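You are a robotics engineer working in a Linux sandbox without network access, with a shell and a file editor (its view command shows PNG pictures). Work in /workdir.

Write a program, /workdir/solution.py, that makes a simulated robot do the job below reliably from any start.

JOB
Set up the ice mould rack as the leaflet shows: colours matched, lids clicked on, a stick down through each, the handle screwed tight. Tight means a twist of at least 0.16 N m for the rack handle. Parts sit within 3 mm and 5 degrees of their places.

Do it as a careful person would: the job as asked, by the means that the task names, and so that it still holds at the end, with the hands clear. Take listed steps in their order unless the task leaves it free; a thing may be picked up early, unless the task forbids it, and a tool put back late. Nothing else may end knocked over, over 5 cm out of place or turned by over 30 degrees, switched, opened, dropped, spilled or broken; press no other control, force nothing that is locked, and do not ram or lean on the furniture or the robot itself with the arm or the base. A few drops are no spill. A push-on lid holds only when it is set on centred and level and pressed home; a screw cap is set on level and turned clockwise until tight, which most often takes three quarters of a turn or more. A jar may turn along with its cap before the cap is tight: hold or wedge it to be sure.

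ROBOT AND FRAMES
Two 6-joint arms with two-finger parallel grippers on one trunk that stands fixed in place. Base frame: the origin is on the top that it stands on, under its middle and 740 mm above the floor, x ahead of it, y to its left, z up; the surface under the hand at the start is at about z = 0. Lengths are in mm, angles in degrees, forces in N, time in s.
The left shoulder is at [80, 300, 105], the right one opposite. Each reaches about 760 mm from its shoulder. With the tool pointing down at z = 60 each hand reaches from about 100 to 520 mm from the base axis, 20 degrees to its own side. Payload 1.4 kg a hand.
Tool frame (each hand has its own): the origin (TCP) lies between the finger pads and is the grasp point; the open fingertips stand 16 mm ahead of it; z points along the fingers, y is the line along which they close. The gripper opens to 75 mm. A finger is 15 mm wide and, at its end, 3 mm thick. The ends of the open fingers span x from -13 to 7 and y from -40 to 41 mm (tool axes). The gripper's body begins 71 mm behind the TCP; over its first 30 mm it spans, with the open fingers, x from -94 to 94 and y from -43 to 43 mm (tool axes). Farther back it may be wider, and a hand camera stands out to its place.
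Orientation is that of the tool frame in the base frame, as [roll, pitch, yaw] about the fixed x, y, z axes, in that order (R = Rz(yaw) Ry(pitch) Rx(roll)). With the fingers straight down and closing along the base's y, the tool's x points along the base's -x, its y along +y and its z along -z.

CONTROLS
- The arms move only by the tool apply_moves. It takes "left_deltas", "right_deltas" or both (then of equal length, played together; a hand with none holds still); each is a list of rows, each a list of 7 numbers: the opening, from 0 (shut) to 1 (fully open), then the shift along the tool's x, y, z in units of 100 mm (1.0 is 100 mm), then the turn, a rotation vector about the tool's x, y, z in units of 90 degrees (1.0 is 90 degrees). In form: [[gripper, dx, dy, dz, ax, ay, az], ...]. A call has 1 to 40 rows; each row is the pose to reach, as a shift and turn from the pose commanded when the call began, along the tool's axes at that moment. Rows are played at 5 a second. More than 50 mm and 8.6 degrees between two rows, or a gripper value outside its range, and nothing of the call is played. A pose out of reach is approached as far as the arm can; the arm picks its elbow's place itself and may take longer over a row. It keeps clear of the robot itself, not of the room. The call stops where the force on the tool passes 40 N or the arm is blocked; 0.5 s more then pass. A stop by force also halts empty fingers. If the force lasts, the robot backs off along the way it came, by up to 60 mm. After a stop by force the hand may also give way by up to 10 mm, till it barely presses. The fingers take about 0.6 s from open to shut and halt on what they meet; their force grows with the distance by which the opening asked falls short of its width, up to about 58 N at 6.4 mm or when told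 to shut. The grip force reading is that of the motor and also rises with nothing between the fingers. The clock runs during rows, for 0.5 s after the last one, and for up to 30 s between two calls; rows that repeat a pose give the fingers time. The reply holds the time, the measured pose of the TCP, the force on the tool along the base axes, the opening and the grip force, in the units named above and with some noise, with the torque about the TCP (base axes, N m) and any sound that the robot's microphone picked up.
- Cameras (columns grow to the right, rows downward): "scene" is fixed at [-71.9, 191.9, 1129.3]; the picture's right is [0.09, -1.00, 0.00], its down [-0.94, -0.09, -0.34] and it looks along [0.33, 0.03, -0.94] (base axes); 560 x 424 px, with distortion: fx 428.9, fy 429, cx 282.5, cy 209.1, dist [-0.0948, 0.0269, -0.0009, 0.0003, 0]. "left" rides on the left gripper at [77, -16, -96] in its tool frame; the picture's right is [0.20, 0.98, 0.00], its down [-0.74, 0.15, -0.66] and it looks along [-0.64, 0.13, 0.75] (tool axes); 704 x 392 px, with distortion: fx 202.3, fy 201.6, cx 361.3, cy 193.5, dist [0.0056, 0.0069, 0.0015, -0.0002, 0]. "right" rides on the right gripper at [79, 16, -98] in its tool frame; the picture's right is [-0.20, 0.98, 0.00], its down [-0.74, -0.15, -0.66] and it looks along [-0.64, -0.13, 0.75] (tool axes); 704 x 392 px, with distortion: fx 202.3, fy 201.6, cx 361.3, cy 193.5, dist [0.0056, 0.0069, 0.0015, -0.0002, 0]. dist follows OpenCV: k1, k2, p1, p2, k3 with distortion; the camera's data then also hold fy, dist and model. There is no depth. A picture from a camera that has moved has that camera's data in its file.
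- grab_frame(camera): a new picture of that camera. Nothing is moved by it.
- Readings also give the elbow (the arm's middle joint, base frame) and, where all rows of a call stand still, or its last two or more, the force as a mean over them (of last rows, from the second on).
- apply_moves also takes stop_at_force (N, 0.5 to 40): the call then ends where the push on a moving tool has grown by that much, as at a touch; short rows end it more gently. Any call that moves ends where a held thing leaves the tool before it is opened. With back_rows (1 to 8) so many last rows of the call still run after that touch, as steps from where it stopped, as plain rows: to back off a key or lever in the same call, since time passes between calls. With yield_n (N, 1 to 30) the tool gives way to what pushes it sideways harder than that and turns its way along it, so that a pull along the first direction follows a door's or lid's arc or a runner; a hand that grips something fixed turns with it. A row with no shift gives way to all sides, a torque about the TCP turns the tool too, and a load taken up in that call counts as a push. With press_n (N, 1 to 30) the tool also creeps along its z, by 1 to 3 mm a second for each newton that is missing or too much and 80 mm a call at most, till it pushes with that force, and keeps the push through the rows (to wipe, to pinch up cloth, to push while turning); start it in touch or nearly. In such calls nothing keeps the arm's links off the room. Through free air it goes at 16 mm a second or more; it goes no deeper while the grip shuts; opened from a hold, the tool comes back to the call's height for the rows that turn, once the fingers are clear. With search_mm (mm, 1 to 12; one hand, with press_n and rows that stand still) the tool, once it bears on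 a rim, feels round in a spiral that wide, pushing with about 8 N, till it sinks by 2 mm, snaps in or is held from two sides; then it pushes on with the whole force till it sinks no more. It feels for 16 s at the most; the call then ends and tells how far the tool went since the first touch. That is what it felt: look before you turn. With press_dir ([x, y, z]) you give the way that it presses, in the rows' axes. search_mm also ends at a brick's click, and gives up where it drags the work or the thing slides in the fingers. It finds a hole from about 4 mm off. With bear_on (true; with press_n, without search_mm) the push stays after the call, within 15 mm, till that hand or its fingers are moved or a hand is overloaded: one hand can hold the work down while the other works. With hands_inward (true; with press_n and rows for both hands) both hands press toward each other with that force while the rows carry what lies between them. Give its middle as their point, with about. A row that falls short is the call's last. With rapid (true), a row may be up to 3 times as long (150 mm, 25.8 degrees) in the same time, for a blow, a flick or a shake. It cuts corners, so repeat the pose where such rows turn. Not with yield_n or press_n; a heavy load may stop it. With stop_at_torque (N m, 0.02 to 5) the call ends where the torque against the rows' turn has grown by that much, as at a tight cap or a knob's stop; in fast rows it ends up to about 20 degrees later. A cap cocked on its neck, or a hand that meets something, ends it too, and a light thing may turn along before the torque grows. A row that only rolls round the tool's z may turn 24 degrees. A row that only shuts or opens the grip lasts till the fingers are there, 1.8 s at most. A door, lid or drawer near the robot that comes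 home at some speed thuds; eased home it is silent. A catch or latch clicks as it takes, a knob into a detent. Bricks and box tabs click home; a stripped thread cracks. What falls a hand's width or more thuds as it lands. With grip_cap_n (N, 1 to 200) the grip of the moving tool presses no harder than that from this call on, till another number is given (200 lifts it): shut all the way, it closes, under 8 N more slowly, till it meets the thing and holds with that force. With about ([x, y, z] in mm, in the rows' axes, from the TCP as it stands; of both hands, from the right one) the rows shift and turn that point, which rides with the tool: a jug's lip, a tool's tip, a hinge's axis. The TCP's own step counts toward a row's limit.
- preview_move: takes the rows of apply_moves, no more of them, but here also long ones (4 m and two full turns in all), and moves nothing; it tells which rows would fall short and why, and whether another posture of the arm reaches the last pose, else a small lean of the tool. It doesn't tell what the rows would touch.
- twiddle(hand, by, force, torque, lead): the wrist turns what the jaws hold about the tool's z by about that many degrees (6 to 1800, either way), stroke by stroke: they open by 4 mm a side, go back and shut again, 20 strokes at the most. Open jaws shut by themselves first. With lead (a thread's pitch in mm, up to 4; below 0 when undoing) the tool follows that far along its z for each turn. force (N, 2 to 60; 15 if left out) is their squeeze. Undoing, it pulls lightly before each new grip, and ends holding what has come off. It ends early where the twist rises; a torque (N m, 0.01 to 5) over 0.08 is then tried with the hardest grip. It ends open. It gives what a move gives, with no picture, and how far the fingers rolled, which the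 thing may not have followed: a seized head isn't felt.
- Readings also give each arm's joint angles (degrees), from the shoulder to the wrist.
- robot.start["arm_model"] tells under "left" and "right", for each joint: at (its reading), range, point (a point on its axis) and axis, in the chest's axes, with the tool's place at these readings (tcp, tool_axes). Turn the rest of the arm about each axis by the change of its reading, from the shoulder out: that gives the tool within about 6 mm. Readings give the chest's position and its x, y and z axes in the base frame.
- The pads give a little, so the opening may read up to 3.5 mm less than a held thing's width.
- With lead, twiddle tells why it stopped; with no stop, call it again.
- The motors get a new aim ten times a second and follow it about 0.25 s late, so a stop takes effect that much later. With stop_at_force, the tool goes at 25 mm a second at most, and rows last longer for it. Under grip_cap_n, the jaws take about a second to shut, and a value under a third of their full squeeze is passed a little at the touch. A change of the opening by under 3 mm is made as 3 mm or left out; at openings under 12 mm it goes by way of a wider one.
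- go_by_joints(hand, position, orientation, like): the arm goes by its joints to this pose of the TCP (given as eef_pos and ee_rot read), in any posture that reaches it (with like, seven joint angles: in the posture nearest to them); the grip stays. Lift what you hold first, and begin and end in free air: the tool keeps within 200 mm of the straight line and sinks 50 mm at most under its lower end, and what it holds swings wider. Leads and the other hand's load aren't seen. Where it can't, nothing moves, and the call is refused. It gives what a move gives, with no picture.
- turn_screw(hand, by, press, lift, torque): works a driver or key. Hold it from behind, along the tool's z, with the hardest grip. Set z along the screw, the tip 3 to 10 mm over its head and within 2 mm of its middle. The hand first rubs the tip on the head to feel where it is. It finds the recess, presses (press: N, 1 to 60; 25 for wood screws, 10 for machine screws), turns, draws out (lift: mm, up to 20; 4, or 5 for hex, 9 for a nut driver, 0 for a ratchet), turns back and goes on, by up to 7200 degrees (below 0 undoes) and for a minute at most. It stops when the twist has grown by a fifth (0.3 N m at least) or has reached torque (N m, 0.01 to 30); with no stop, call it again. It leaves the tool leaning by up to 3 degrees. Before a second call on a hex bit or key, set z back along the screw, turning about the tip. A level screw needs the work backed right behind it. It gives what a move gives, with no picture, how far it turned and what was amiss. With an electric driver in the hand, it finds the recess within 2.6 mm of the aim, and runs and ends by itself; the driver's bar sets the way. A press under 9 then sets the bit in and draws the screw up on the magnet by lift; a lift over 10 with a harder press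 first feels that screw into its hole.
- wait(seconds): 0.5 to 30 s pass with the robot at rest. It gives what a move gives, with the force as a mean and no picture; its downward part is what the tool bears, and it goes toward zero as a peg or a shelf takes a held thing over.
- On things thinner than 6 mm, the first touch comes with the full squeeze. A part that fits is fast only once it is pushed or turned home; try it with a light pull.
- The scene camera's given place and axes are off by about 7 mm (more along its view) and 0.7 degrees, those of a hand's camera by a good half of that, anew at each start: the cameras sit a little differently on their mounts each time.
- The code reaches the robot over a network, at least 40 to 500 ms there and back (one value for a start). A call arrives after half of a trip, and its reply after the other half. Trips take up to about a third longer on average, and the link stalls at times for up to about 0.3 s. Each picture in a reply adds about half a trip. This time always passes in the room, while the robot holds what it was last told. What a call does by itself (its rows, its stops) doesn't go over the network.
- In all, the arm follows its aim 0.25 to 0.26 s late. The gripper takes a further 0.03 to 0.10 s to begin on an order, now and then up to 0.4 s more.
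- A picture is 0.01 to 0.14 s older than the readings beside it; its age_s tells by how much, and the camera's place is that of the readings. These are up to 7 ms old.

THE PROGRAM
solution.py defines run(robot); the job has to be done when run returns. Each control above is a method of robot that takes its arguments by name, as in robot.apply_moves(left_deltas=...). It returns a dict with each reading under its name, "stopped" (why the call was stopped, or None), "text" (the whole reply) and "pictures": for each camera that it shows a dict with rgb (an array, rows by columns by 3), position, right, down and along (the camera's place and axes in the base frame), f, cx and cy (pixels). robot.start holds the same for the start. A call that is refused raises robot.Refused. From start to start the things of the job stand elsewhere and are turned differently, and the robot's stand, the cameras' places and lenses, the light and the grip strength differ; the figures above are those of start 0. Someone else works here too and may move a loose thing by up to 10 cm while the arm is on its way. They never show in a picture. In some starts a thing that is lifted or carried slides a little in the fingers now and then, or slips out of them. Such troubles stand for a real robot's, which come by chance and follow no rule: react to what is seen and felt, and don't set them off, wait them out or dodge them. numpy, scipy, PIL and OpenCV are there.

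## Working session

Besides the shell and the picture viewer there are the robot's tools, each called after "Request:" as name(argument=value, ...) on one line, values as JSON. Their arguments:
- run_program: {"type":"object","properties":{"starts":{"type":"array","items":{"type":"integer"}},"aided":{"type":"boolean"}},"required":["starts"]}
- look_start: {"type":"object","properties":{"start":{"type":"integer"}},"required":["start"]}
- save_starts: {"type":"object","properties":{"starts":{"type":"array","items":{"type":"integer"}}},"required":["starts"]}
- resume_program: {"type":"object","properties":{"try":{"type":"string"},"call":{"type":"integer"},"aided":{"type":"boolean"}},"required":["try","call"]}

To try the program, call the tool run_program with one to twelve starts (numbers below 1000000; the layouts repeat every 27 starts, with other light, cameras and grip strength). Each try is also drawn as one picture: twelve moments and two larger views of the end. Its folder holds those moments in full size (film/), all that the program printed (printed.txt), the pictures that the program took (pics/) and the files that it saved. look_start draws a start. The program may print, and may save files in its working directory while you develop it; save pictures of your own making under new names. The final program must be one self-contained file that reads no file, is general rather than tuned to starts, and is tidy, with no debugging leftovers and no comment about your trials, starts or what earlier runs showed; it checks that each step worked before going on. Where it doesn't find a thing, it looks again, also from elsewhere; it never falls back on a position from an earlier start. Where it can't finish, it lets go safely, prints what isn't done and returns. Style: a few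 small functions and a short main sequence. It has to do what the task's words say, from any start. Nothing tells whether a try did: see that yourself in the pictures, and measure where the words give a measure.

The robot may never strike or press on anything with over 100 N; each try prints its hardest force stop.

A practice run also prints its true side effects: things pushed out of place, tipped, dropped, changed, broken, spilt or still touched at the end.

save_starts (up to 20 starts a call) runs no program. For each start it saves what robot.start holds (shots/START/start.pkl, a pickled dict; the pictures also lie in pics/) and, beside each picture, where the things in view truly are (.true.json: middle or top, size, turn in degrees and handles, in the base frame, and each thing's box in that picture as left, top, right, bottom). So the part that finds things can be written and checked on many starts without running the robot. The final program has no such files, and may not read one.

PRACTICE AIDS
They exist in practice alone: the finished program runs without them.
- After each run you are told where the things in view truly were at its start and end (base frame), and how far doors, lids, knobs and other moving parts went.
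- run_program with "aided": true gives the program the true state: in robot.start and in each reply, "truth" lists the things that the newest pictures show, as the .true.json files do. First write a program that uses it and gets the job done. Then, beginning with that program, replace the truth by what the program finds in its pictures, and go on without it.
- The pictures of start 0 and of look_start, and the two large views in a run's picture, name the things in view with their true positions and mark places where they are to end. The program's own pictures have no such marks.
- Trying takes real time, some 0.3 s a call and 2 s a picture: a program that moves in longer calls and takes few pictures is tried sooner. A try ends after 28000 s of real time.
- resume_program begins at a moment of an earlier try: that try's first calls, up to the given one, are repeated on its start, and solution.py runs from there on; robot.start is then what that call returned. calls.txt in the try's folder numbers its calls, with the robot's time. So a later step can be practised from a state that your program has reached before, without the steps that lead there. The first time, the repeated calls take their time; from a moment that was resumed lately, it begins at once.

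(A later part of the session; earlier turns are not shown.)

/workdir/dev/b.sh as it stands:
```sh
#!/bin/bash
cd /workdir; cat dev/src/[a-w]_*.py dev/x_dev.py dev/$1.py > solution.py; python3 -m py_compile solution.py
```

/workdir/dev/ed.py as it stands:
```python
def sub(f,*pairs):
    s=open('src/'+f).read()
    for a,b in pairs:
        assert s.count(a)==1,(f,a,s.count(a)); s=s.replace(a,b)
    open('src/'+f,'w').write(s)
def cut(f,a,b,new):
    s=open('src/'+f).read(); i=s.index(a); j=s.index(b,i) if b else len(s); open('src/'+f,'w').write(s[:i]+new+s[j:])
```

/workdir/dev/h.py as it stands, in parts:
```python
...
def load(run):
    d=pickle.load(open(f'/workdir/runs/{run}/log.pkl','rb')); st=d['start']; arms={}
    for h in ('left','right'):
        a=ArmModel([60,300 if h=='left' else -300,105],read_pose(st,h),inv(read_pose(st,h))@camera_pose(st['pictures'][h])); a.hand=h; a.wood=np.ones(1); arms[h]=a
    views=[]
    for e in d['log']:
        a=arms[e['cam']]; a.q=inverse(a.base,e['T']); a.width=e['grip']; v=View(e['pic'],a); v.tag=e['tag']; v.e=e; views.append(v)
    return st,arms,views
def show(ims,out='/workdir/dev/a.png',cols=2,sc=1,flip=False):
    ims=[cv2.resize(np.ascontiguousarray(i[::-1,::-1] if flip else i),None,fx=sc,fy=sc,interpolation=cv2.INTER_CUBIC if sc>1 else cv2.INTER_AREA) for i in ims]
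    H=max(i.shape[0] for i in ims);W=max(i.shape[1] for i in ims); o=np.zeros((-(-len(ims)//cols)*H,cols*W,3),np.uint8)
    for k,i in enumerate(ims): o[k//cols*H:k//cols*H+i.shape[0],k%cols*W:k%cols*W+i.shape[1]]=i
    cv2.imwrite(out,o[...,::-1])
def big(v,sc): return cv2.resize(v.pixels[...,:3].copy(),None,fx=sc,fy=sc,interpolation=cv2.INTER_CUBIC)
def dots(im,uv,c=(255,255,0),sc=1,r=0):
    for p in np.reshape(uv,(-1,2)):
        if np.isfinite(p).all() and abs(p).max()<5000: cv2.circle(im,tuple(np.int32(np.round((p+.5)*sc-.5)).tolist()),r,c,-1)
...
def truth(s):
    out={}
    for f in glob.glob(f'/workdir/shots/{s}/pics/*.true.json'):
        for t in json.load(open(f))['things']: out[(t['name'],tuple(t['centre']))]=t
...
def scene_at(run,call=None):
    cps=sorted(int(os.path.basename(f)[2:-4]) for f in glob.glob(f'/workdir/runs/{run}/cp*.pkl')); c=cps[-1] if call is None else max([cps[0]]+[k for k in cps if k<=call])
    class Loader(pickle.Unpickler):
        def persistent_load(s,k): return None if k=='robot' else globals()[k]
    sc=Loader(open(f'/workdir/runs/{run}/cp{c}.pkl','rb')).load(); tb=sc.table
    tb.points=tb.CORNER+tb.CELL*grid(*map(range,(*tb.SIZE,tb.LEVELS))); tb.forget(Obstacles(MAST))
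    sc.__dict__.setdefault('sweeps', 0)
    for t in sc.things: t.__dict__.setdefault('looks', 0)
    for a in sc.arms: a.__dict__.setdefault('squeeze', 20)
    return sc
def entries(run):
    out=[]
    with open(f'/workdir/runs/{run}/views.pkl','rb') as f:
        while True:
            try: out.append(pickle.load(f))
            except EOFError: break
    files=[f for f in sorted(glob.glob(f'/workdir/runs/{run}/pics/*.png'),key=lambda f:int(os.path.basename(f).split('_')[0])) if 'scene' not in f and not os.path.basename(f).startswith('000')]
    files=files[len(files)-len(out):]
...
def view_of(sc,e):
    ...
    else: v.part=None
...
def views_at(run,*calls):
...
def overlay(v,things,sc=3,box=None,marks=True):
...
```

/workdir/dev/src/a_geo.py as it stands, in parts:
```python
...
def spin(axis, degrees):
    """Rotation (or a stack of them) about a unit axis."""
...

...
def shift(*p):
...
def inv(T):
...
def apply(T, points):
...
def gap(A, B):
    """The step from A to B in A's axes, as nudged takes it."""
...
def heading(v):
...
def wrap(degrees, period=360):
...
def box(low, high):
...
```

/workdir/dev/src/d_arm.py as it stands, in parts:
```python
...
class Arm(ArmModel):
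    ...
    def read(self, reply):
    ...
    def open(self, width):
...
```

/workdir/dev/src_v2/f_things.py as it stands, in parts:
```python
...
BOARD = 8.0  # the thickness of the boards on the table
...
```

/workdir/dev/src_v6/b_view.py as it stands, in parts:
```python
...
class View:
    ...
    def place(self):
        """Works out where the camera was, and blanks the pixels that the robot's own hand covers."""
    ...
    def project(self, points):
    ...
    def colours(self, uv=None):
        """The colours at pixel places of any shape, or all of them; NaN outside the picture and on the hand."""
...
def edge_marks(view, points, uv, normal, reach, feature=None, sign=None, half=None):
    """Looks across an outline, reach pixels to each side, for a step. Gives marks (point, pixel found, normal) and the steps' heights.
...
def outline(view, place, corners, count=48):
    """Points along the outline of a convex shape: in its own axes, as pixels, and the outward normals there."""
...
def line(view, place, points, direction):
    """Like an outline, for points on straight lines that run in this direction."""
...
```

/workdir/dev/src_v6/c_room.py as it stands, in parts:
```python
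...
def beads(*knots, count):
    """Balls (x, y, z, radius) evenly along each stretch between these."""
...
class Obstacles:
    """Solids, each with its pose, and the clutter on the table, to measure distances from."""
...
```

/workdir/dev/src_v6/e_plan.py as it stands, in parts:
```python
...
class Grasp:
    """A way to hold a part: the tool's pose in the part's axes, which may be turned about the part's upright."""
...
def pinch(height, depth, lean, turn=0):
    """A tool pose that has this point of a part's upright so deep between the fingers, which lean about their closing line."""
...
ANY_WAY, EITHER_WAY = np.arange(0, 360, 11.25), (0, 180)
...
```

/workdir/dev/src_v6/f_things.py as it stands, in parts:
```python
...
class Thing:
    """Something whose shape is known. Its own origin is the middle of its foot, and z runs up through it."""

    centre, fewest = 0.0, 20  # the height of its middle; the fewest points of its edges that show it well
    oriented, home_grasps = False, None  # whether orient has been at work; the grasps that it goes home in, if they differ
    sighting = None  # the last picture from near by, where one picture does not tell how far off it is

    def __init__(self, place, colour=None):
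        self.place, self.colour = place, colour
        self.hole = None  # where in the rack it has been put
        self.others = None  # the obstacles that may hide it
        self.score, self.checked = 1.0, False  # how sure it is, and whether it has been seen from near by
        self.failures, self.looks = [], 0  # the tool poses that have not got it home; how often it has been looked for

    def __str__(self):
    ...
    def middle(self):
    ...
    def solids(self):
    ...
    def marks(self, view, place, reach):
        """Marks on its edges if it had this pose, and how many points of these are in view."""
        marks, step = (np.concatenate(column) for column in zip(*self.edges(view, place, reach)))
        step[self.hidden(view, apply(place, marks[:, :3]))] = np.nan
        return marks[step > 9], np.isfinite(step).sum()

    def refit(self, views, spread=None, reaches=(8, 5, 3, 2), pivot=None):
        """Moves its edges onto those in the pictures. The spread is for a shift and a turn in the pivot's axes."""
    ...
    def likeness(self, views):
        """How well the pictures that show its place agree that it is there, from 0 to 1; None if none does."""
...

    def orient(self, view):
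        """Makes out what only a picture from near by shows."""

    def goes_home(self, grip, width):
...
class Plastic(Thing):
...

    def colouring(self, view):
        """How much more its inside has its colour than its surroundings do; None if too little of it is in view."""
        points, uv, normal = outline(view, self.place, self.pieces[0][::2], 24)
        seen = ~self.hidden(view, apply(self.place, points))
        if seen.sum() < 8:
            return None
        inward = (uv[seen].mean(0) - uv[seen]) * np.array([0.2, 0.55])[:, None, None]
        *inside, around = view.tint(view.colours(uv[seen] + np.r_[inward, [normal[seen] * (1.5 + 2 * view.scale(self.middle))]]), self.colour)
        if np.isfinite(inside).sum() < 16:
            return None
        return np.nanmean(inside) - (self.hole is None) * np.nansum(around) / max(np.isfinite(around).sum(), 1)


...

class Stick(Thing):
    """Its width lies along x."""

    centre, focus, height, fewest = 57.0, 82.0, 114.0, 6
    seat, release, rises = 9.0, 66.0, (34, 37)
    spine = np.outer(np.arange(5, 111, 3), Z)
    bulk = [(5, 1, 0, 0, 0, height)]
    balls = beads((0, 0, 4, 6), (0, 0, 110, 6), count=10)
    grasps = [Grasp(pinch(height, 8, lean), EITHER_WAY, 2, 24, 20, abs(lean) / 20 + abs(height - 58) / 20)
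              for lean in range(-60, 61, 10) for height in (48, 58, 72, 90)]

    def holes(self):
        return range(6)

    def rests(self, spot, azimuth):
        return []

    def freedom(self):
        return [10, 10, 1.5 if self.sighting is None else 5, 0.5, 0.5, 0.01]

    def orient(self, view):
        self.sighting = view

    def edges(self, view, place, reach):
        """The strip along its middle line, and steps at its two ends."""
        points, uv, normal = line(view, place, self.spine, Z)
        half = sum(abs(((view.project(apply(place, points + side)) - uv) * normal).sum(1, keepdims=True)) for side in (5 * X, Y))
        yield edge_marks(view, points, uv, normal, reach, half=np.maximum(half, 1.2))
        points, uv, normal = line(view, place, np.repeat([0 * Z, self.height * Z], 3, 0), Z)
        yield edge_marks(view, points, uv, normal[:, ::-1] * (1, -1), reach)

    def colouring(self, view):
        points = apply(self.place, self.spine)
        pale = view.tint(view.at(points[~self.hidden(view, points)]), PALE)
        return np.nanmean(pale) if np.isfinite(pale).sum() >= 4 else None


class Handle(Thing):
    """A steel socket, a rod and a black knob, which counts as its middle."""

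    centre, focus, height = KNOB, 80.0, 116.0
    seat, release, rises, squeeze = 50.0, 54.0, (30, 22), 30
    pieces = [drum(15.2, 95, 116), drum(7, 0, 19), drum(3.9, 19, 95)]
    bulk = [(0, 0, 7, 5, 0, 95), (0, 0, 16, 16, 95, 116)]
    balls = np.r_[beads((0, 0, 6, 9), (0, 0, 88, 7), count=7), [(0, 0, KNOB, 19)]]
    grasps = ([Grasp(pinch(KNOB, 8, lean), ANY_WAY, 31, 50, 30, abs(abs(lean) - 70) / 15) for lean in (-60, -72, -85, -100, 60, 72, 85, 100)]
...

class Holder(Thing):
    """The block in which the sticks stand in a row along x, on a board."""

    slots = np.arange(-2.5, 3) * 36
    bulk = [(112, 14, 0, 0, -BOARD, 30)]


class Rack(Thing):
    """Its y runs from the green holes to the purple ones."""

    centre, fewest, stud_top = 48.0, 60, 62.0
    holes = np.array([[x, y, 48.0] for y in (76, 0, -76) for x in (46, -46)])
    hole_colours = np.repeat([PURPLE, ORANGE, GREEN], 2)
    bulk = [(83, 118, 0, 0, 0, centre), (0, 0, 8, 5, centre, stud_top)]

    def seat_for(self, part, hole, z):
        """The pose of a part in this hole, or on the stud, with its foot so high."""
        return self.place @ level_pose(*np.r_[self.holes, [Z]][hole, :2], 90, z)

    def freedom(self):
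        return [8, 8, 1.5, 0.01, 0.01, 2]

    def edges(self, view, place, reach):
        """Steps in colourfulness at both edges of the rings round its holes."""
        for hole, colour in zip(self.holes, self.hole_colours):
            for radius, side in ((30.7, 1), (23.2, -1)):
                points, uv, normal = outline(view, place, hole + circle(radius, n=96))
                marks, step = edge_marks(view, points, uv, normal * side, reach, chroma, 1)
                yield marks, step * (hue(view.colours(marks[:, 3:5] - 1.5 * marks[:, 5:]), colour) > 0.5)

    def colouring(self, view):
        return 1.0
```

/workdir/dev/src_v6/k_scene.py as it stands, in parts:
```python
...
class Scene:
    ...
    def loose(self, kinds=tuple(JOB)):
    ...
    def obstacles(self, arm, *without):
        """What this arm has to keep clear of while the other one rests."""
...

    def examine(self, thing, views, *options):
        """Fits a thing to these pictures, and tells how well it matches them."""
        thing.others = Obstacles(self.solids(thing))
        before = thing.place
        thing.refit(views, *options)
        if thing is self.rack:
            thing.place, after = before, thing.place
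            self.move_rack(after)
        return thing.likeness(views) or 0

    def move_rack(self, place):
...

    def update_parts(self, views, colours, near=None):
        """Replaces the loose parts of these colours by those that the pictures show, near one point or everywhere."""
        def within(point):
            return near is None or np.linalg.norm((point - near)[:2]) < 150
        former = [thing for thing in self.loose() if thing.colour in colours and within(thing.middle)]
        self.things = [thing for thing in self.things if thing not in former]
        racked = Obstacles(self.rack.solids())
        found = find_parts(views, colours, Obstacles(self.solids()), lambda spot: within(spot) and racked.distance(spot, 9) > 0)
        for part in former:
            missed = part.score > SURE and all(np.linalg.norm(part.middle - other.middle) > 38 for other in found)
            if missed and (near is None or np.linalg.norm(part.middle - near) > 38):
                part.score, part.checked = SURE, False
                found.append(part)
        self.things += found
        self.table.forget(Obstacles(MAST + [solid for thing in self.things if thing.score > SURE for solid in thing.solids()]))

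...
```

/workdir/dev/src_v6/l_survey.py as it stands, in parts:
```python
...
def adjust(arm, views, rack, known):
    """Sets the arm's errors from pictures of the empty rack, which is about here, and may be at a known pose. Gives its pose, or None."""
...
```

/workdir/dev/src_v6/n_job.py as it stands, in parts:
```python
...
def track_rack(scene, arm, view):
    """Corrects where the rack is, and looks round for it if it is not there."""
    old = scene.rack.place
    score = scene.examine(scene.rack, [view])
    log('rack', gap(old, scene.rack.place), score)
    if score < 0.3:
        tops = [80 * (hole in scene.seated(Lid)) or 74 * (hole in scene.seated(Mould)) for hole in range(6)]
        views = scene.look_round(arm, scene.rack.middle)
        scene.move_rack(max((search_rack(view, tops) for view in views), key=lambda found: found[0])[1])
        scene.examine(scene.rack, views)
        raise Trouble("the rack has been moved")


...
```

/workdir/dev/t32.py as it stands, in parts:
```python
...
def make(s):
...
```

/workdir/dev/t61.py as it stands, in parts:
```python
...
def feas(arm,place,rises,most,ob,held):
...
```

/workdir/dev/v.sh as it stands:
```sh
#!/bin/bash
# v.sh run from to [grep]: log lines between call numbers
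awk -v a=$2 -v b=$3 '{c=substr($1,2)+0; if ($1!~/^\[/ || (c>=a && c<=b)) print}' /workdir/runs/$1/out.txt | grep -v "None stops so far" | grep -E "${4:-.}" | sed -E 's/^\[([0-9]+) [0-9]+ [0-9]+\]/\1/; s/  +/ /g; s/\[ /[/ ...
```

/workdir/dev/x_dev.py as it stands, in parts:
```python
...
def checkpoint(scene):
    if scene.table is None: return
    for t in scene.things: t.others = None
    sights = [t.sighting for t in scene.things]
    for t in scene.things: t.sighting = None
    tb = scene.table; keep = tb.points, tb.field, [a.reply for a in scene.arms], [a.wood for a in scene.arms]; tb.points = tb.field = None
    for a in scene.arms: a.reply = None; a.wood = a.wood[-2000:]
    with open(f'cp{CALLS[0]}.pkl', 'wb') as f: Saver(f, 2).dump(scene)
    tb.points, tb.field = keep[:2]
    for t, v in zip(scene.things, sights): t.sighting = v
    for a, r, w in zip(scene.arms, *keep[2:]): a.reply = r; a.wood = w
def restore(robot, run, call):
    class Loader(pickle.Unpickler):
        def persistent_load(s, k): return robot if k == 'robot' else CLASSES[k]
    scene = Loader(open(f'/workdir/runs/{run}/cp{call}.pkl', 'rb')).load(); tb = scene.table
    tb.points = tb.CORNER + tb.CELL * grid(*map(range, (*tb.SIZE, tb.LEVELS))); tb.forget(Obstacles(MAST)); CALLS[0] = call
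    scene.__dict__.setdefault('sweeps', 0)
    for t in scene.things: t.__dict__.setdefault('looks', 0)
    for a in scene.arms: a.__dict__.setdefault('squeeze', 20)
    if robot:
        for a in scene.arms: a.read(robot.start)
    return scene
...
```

```bash
cd /workdir/dev; cat > t63.py <<'E'
exec(open('t61.py').read().split('for s in range(27)')[0])
GR=[Grasp(pinch(height,8,lean,90),EITHER_WAY,10,24,20,0) for lean in range(-70,71,10) for height in (42,48,58,72,90)]
TOOLS=np.concatenate([g.tools for g in GR])
def L(m): return ' '.join(f'{-70+10*k}:'+''.join('abcde'[j] for j in range(5) if m[k*5+j]) for k in range(15) if m[k*5:k*5+5].any())
for s in (11,0,3):
    sc=make(s); sc.things=[t for t in sc.things if not isinstance(t,Plastic)]; st=sc.loose(Stick)
    for k in (Mould,Lid):
        for h in range(6): p=k(sc.rack.seat_for(None,h,k.seat),h//2); p.hole=h; sc.things.append(p)
    print(s,sc.rack.seat_for(None,1,0)[:2,3],heading(sc.rack.place[:3,0]))
    for a in sc.arms:
        a.errors[3]=-4
        for h in range(6): print(' ',a.hand,'hole',h,L(feas(a,sc.rack.seat_for(None,h,66),(0,26,41),(0,0,0),sc.obstacles(a),1)))
        for p in st[::-1][::2]: print('  take',p.middle[:2],L(feas(a,p.place,(0,17,34),(0,0,0),sc.obstacles(a,p),0)))
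E
python3 t63.py
```

```text
11 [194. 276.] 0.0
  left hole 0 -70:e -60:cde -50:abcde -40:abcde -30:abcde -20:abcde -10:abcd
  left hole 1 -40:e -30:cde -20:abcd -10:ab
  left hole 2 -70:e -60:cde -50:abcde -40:abcde -30:abcde -20:abcde -10:abcd
  left hole 3 -60:bcde -50:abcde -40:abcde -30:abcde -20:abcd -10:abc 30:abc 40:ab 50:ab 60:a
  left hole 4 -70:e -60:cde -50:abcde -40:abcde -30:abcde -20:abcde -10:abc
  left hole 5 -70:abcde -60:abcde -50:abcde -40:abcde -30:abcde -20:abcd -10:abc 10:ab 20:abcd 30:abcd 40:abcde 50:abcde 60:abcde 70:abcde
  take [345.  25.] -70:e -60:cde -50:abcde -40:de -30:de -20:de -10:de
  take [345. -47.] -70:e -60:cde -50:abcde -40:de -30:de -20:de
  take [ 345. -119.] -70:e -60:cde -50:abcde -40:de 30:abcde 40:abcde
  right hole 0 
  right hole 1 
  right hole 2 50:b 60:de
  right hole 3 
  right hole 4 -70:e -60:cde -50:abcde -40:ab 30:abc 40:abcde 50:bcde 60:de
  right hole 5 
  take [345.  25.] -70:e -60:cde -50:abcde -40:de -30:de -20:de
  take [345. -47.] -70:e -60:cde -50:abcde -40:de -30:de -20:de -10:de
  take [ 345. -119.] -70:e -60:cde -50:abcde -40:de -30:de -20:de -10:de
0 [250.68 333.19] 1.0
  left hole 0 -70:e -60:cde -50:abcde -40:abcde -30:abcde -20:abcde -10:abcd
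  left hole 1 -40:de -30:abcde -20:abcde -10:abcd
  left hole 2 -70:e -60:cde -50:abcde -40:abcde -30:abcde -20:abcde -10:abcd
  left hole 3 -50:de -40:abcde -30:abcde -20:abcde -10:abcd
  left hole 4 -70:e -60:cde -50:abcde -40:abcde -30:abcde -20:abcde -10:abc
  left hole 5 -70:abcde -60:abcde -50:abcde -40:abcde -30:abcde -20:abcde -10:abcd
  take [395.  75.] -70:e -60:cde -50:abcde -40:de -30:de -20:de -10:de
  take [395.   3.] -70:e -60:cde -50:abcde -40:de -30:de -20:de
  take [395. -69.] -70:e -60:cde -50:abcde -40:de -30:de
  right hole 0 
  right hole 1 
  right hole 2 
  right hole 3 
  right hole 4 -70:e -60:c 40:a 50:bcde
  right hole 5 -70:abcde -60:abc
  take [395.  75.] -70:e -60:cde -50:abcde -40:de -30:de
  take [395.   3.] -70:e -60:cde -50:abcde -40:de -30:de -20:de
  take [395. -69.] -70:e -60:cde -50:abcde -40:de -30:de -20:de -10:d
3 [244. 226.] 0.0
  left hole 0 -70:e -60:cde -50:abcde -40:abcde -30:abcde -20:abcde -10:abcd
  left hole 1 -70:de -60:abcde -50:abcde -40:abcde -30:abcde -20:abcde -10:abcd
  left hole 2 -70:e -60:cde -50:abcde -40:abcde -30:abcde -20:abcde -10:abc
  left hole 3 -70:abcde -60:abcde -50:abcde -40:abcde -30:abcde -20:abcde -10:abcd 40:abcde 50:abcde 60:abcde 70:abcde
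  left hole 4 -70:e -60:cde -50:abcde -40:abcde -30:abcde -20:abcde -10:ab
  left hole 5 -70:abcde -60:abcde -50:abcde -40:abcde -30:abcde -20:abcde -10:abc 20:abcde 30:abcde 40:abcde 50:abcde 60:abcde 70:abcde
  take [395. -25.] -70:e -60:cde -50:abcde -40:de -30:de -20:d
  take [395. -97.] -70:e -60:cde -50:abcde -40:de
  take [ 395. -169.] -70:e -60:cde -50:ab
  right hole 0 
  right hole 1 
  right hole 2 -70:e -60:cde -50:abc 40:abcd 50:bcde
  right hole 3 -70:abcde -60:abcd -50:ab 40:abc
  right hole 4 -70:e -60:cde -50:abcde -40:abcde -30:ab
  right hole 5 -70:abcde -60:abcde -50:abcde -40:abcde -30:abc 20:abc 30:abcde 40:abcde
  take [395. -25.] -70:e -60:cde -50:abcde -40:de -30:de -20:de
  take [395. -97.] -70:e -60:cde -50:abcde -40:de -30:de -20:de -10:de
  take [ 395. -169.] -70:e -60:cde -50:abcde -40:de -30:de -20:de -10:de
```

```bash
cd /workdir/dev; python3 - <<'E'
from h import *
for s in (0,12,24):
    for t in truth(s):
        if 'hold' in t['name'] or 'board' in t['name'] or 'block' in t['name'] or 'tray' in t['name']: print(s,t)
print([t['name'] for t in truth(0)]); print([t for t in truth(0) if 'stick' in t['name']][0])
E
grep -h "check stick" /workdir/runs/030_start12[0-9]/out.txt | awk '{print $NF}' | sort -n | tr '\n' ' '; for s in 120 121 123 126 128; do W=120 ./v.sh 030_start$s 0 9999 "check stick" | head -7 | cut -d' ' -f1 | tr '\n' ' '; echo $s; done
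```

```text
['ice mould rack', 'purple ice mould', 'lolly stick', 'purple ice mould', 'lolly stick', 'orange ice mould', 'lolly stick', 'orange ice mould', 'lolly stick', 'green ice mould', 'lolly stick', 'green ice mould', 'lolly stick', 'purple mould lid', 'purple mould lid', 'orange mould lid']
{'name': 'lolly stick', 'centre': [395.0, 75.0, 65.0], 'size': [10.0, 2.0, 114.0], 'yaw': -90.0, 'tilt': 0, 'foot_top_z': [8.0, 122.0], 'box': [-28, 92, 123, 152]}
0.20 0.21 0.22 0.23 0.32 0.42 0.51 0.52 0.55 0.58 0.61 0.63 0.68 0.72 0.74 0.77 0.77 0.77 0.79 0.81 0.81 0.81 0.81 0.84 0.84 0.84 0.84 0.87 0.90 0.90 0.90 0.90 0.90 0.90 0.90 0.90 0.90 0.91 0.91 0.94 0.94 0.94 0.94 0.96 0.96 0.97 0.97 0.97 0.97 0.97 0.97 0.97 0.97 0.97 0.99 0.99 1.00 1.00 1.00 1.00 1.00 1.00 1.00 120
418 445 448 477 502 606 121
405 432 456 484 510 535 123
384 386 412 456 483 487 491 126
386 390 416 446 473 503 509 128
```

```bash
cd /workdir/dev; cat > t64.py <<'E'
from h import *
ims=[]
for run,c in (('030_start121',445),('030_start121',606),('030_start126',384),('030_start126',487),('030_start128',386),('030_start128',503)):
    sc,(v,)=views_at(run,c); sc=scene_at(run,c-1); im=big(v,2)
    P=apply(sc.holder.place,box((-112,-14,0),(112,14,30))); dots(im,v.project(P),(255,0,0),2,2)
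    for s in sc.loose(Stick): dots(im,v.project(apply(s.place,[0*Z,114*Z])),(0,0,255),2,2)
    ims.append(im[:600,300:1100])
show(ims,cols=2,sc=0.9)
E
python3 t64.py
```

```text
(no output)
```

View /workdir/dev/a.png

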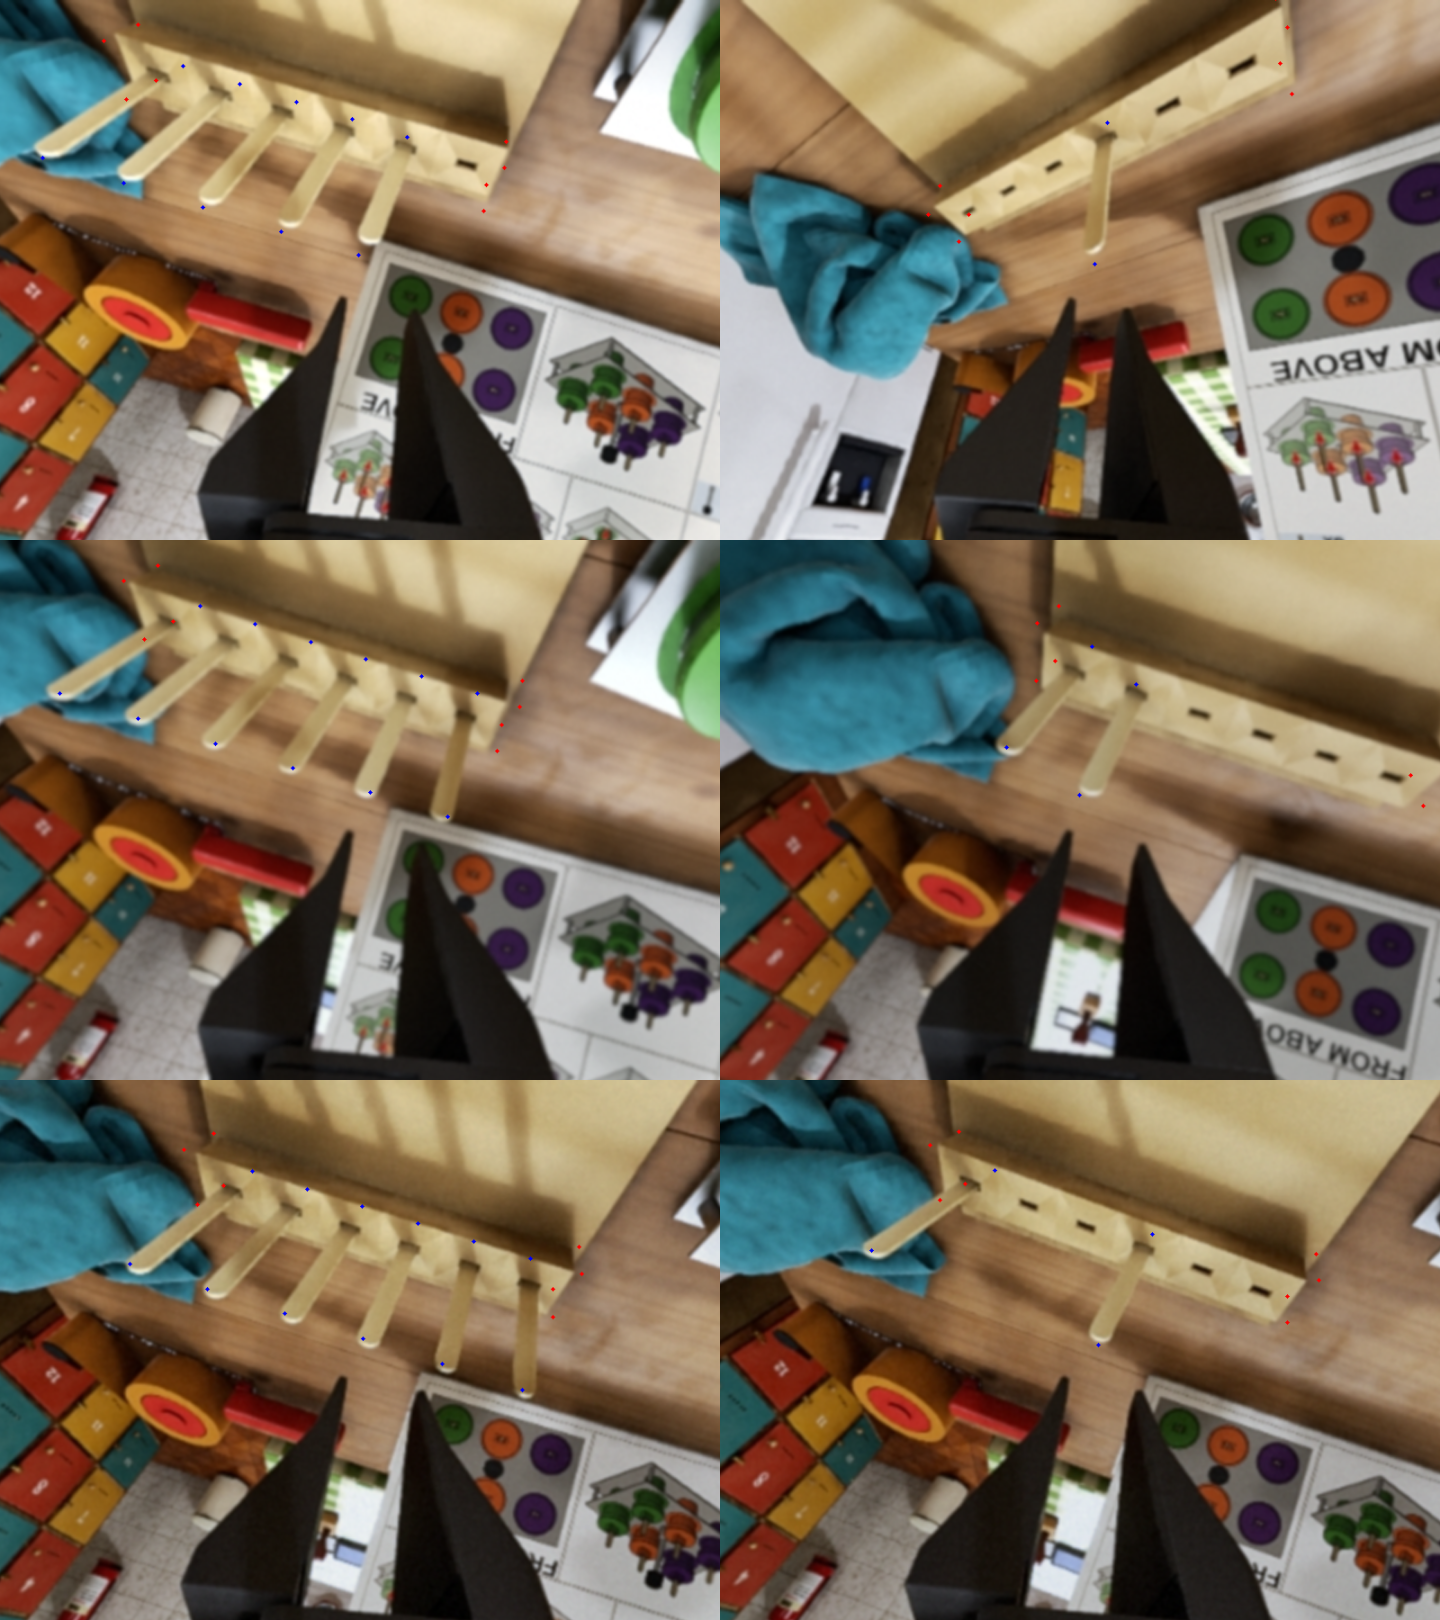

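```bash
cd /workdir/dev; cat > /tmp/e.py <<'E'
from ed import *
sub('f_things.py',
('''    sighting = None  # the last picture from near by, where one picture does not tell how far off it is
''','''    riders = ()  # the parts that help to show it, each with its pose in this thing's axes
'''),
('''        return marks[step > 9], np.isfinite(step).sum()
''','''        marks, count = marks[step > 9], np.isfinite(step).sum()
        for part, seat in self.riders:
            more, seen = part.marks(view, place @ seat, reach)
            marks, count = np.r_[marks, np.c_[apply(seat, more[:, :3]), more[:, 3:]]], count + seen
        return marks, count
'''),
('''    def orient(self, view):
        """Makes out what only a picture from near by shows."""
''','''    def colouring(self, view):
        """How well its colours fit those in the picture; None if too little of it is in view."""
        return 1.0

    def orient(self, view):
        """Makes out what only a picture from near by shows."""
'''),
('''        """How much more its inside has its colour than its surroundings do; None if too little of it is in view."""''','''        """How much more its inside has its colour than its surroundings do."""'''),
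('''
    def colouring(self, view):
        return 1.0
''','''
'''))
cut('f_things.py','class Stick(Thing):','class Handle(Thing):','''class Stick(Thing):
    """Its width lies along x, and its ends are round."""

    centre, focus, height, fewest = 57.0, 82.0, 114.0, 8
    seat, release, rises = 9.0, 68.0, (34, 38)
    spine, arc = np.outer(np.arange(5, 111, 3), Z), 5 * (Z - spin(Y, np.arange(-90, 91, 10)) @ Z)
    pieces = [np.r_[arc, height * Z - arc]]
    bulk = [(5, 1, 0, 0, 0, height)]
    balls = beads((0, 0, 4, 6), (0, 0, 110, 6), count=10)
    by_faces = [Grasp(pinch(height, 8, lean), EITHER_WAY, 2, 24, 20, abs(lean) / 15 + abs(height - 58) / 20)
                for lean in range(-50, 51, 10) for height in (48, 58, 72, 90)]
    by_edges = [Grasp(pinch(height, 8, lean, 90), EITHER_WAY, 10, 22, 20, 2 + abs(lean) / 15 + abs(height - 58) / 20)
                for lean in range(-60, 0, 10) for height in (48, 58, 72, 90)]
    grasps = by_faces + by_edges

    def holes(self):
        return range(6)

    def rests(self, spot, azimuth):
        return []

    def freedom(self):
        return [3, 3, 0.3, 0.5, 0.5, 0.01]

    def edges(self, view, place, reach):
        """The strip along its middle line, and the places where its colour ends."""
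        points, uv, normal = line(view, place, self.spine, Z)
        half = sum(abs(((view.project(apply(place, points + side)) - uv) * normal).sum(1, keepdims=True)) for side in (5 * X, Y))
        strip, step = edge_marks(view, points, uv, normal, reach, half=np.maximum(half, 1.2))
        yield strip, step
        for arc, outward, near in ((self.arc, -Z, strip[1:8]), (self.height * Z - self.arc, Z, strip[-8:-1])):
            points, uv, normal = line(view, place, arc, outward)
            out, own = normal[:, ::-1] * (-1, 1), np.median(view.colours(near[:, 3:5]), 0)
            tip = [np.nan_to_num(uv @ out[len(arc) // 2]).argmax()] * 3
            yield edge_marks(view, points[tip], uv[tip], out[tip], reach, lambda rgb: np.linalg.norm(rgb - own, axis=-1).clip(0, 70), -1)


''')
cut('f_things.py','class Holder(Thing):','class Rack(Thing):','''class Holder(Thing):
    """The block in which the sticks stand in a row along x, on a board."""

    centre, fewest, shown_by = 30.0, 40, Stick
    slots = np.arange(-2.5, 3) * 36
    bulk = [(110, 14, 0, 0, -BOARD, centre)]

    def freedom(self):
        return [10, 10, 0.5, 0.01, 0.01, 2]

    def edges(self, view, place, reach):
        """Steps round its top, and round its dark empty slots."""
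        yield edge_marks(view, *outline(view, place, box((-108, -14, 0), (108, 14, self.centre))[1::2], 40), reach)
        for slot in self.slots:
            if all(abs(seat[0, 3] - slot) > 9 for _, seat in self.riders):
                yield edge_marks(view, *outline(view, place, box((slot - 6, -1.7, 0), (slot + 6, 1.7, SLOTZ))[1::2], 10), reach, brightness, -1)


SLOTZ = 30.0
''')
sub('f_things.py',('centre, fewest, stud_top = 48.0, 60, 62.0','centre, fewest, stud_top, shown_by = 48.0, 60, 62.0, Lid'))
cut('k_scene.py','    def examine(self','    def update_parts','''    def contents(self, thing):
        """The parts that stand in the rack or in the holder."""
        if thing is self.holder:
            return [stick for stick in self.loose(Stick) if all(stick is not arm.held for arm in self.arms)]
        return [part for part in self.things if part.hole is not None and thing is self.rack]

    def move(self, thing, place):
        for part in self.contents(thing):
            part.place = place @ inv(thing.place) @ part.place
        thing.place = place

    def examine(self, thing, views, *options):
        """Fits a thing, with what stands in it, to these pictures, and tells how well it matches them."""
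        riders, fitted = [part for part in self.contents(thing) if isinstance(part, thing.shown_by)], copy(thing)
        for one in (thing, *riders):
            one.others = Obstacles(self.solids(one))
        fitted.others, fitted.riders = thing.others, [(part, inv(thing.place) @ part.place) for part in riders]
        fitted.refit(views, *options)
        self.move(thing, fitted.place)
        return fitted.likeness(views) or 0

''')
sub('n_job.py',('scene.move_rack(max(','scene.move(scene.rack, max('))
E
PYTHONPATH=. python3 /tmp/e.py
cat > t65.py <<'E'
# refit old calibrations under the sag model (rack sightings only) -> recal.pkl
from h import *
from multiprocessing import Pool
def one(s):
    run=f'030_start{s}'; sc=scene_at(run,0); c0=min(int(os.path.basename(f)[2:-4]) for f in glob.glob(f'/workdir/runs/{run}/cp*.pkl')); out={}; rack=None
    E=[e for e in entries(run) if e['call']<=c0]
    for a in sc.workers:
        a.errors[:]=a.errors*np.r_[0,0,0,1,1,1,0,0,0,1,1,1,1,1,1]
        V=[view_of(sc,e) for e in E if e['hand']==a.hand][-8:]
        r=adjust(a,V,sc.rack.place,rack); rack=r if r is not None else rack; out[a.hand]=a.errors.copy(); out[a.hand+'ok']=r is not None
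    rk=[t for t in truth(s%27) if t['name']=='ice mould rack'][0]
    print(s,out['leftok'],out['rightok'],rack[:2,3]-rk['centre'][:2],wrap(heading(rack[:3,0])-rk['yaw']-90),out['left'][:9],flush=True); out['rack']=rack@inv(sc.rack.place)
    return run,out
with Pool(2) as p: pickle.dump(dict(p.map(one,range(120,132))),open('recal.pkl','wb'))
E
python3 t65.py
```

```text
120 True True [-0.32  0.14] -0.7185581463808433 [ 0.    0.09 -0.06  3.11 -0.51  1.27  0.   -0.    1.03]
122 True True [-0.02  0.11] -0.7754849451188477 [-0.   -0.1   0.31  4.61 -0.57  1.92  0.    0.   -0.  ]
121 True True [-0.56  2.77] -0.518179547526131 [-0.   -0.31 -0.42 -2.55 -2.4   1.67  0.    0.    0.62]
123 True True [-0.85  0.87] -0.6018524996729582 [ 0.    0.09 -0.16 -1.26 -0.54 -2.21  0.   -0.    0.7 ]
124 True True [-1.26  0.62] -0.6251579788237223 [-0.   -0.28 -0.33 -4.17 -1.85  1.3  -0.   -0.    0.76]
126 True True [0.15 0.23] -0.09508207237246324 [-0.   -0.19 -0.22  0.93 -0.05 -0.29 -0.   -0.    1.19]
127 True True [0.29 1.06] -0.7886209180847743 [-0.   -0.33  0.09  1.76 -1.27 -0.56 -0.    0.    0.6 ]
125 True True [-0.87  0.89] -0.45535464476665766 [ 0.   -0.09 -0.07  1.08 -0.74  1.66  0.   -0.    1.05]
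130 True True [-0.52  0.32] 0.10849302339426004 [-0.   -0.34  0.05  0.75  0.05  2.26  0.   -0.    0.21]
128 True True [-0.43  0.82] -0.10311108041256034 [-0.   -0.15  0.08  1.38 -0.2   3.41  0.   -0.    1.04]
131 True True [-0.34 -0.6 ] 0.26968888810944236 [ 0.   -0.15 -0.13  1.32  0.72  3.47  0.    0.    0.93]
129 True True [ 0.39 -0.25] 0.03036729953402073 [ 0.   -0.05 -0.28  0.5   0.41  0.18 -0.    0.    1.66]
```

```bash
cd /workdir/dev; python3 - <<'E'
s=open('h.py').read()
s=s.replace("""    for a in sc.arms: a.__dict__.setdefault('squeeze', 20)
    return sc""","""    for a in sc.arms: a.__dict__.setdefault('squeeze', 20)
    if run in RECAL:
        for a in sc.arms: a.errors=RECAL[run][a.hand].copy()
    return sc
RECAL=pickle.load(open('/workdir/dev/recal.pkl','rb'))
def calls_of(run,pat):
    return [int(l[1:].split()[0]) for l in open(f'/workdir/runs/{run}/out.txt') if l.startswith('[') and pat in l]
def before(run,call):
    sc=scene_at(run,call-1); return sc,view_of(sc,[e for e in entries(run) if e['call']<=call][-1])""")
open('h.py','w').write(s)
s=open('x_dev.py').read()
s=s.replace("""    sights = [t.sighting for t in scene.things]
    for t in scene.things: t.sighting = None
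""","").replace("""    for t, v in zip(scene.things, sights): t.sighting = v
""","")
s=s.replace("""    if robot:
        for a in scene.arms: a.read""","""    recal = pickle.load(open('/workdir/dev/recal.pkl', 'rb'))
    if run in recal:
        for a in scene.arms: a.errors = recal[run][a.hand].copy()
    if robot:
        for a in scene.arms: a.read""")
open('x_dev.py','w').write(s)
E
cat > t66.py <<'E'
from h import *
ims=[]; D=[]
for s in range(121,132):
    run=f'030_start{s}'; o=[]
    for c in calls_of(run,'check stick')[:7]:
        sc,v=before(run,c); old=sc.holder.place
        for k in sc.loose(Stick): k.place=old@shift(round((apply(inv(old),k.middle)[0]+18)/36)*36-18,0,0)
        score=sc.examine(sc.holder,[v]); g=gap(old,sc.holder.place); o.append(f'{len(sc.loose(Stick))}:{score:.2f}({g[0]:.0f},{g[1]:.0f},{g[5]:.0f})')
        if len(sc.loose(Stick)) in (2,3) and len(ims)<4:
            h=copy(sc.holder); h.riders=[(p,inv(h.place)@p.place) for p in sc.loose(Stick)]
            ims.append(overlay(v,[h]+sc.loose(Stick),3,(h.middle+20*Z,280,170)))
    print(s,*o)
show(ims)
E
python3 t66.py
```

```text
121 6:0.80(4,5,1) 5:0.78(4,6,2) 5:0.71(4,3,2) 4:0.85(4,5,2) 3:0.64(2,2,2) 1:0.93(4,5,1)
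122
123 6:0.83(4,-0,-0) 5:0.88(2,0,-1) 4:0.82(2,-0,-0) 3:0.88(2,-1,-1) 2:0.84(3,0,-1) 1:0.74(4,2,-0)
124 6:0.83(1,2,-1) 5:0.83(2,3,-0) 4:0.84(2,5,0) 4:0.84(3,2,1) 3:0.78(3,-2,1) 3:0.76(3,1,1)
125 6:0.76(2,5,-0) 5:0.84(1,4,-0) 5:0.87(4,2,0) 4:0.83(1,1,-1) 4:0.71(3,-1,-1) 3:0.88(1,-3,-1) 2:0.87(1,-3,-1)
126 6:0.85(-2,-1,0) 6:0.78(-1,-2,0) 5:0.72(-1,-1,0) 3:0.74(-1,-7,0) 2:0.84(-1,-3,-1) 2:0.81(0,-5,-1) 2:0.81(0,-4,-1)
127 6:0.87(-1,2,-1) 5:0.87(-1,3,-0) 4:0.90(-1,3,0) 4:0.88(2,2,1) 3:0.89(0,-3,-1) 2:0.93(0,-3,-0) 2:0.83(1,-4,-0)
128 6:0.79(3,-2,-0) 6:0.79(3,-1,-0) 5:0.75(1,1,0) 4:0.79(2,-1,0) 3:0.84(2,-5,-0) 2:0.85(2,-1,-1) 2:0.68(1,1,-1)
129 6:0.79(1,5,0) 5:0.84(1,6,0) 4:0.85(1,8,0) 3:0.70(2,5,1) 3:0.72(4,3,2) 2:0.71(2,1,1) 1:0.76(2,5,1)
130 6:0.81(2,0,-0) 6:0.89(-1,0,0) 4:0.89(0,3,1) 3:0.88(-0,3,1) 2:0.91(-1,4,0) 1:0.78(-0,8,0)
131 6:0.85(0,1,0) 5:0.88(0,1,0) 4:0.83(1,1,1) 3:0.84(1,3,1) 3:0.88(3,1,1) 2:0.89(2,-4,1) 1:0.70(2,-7,2)
```

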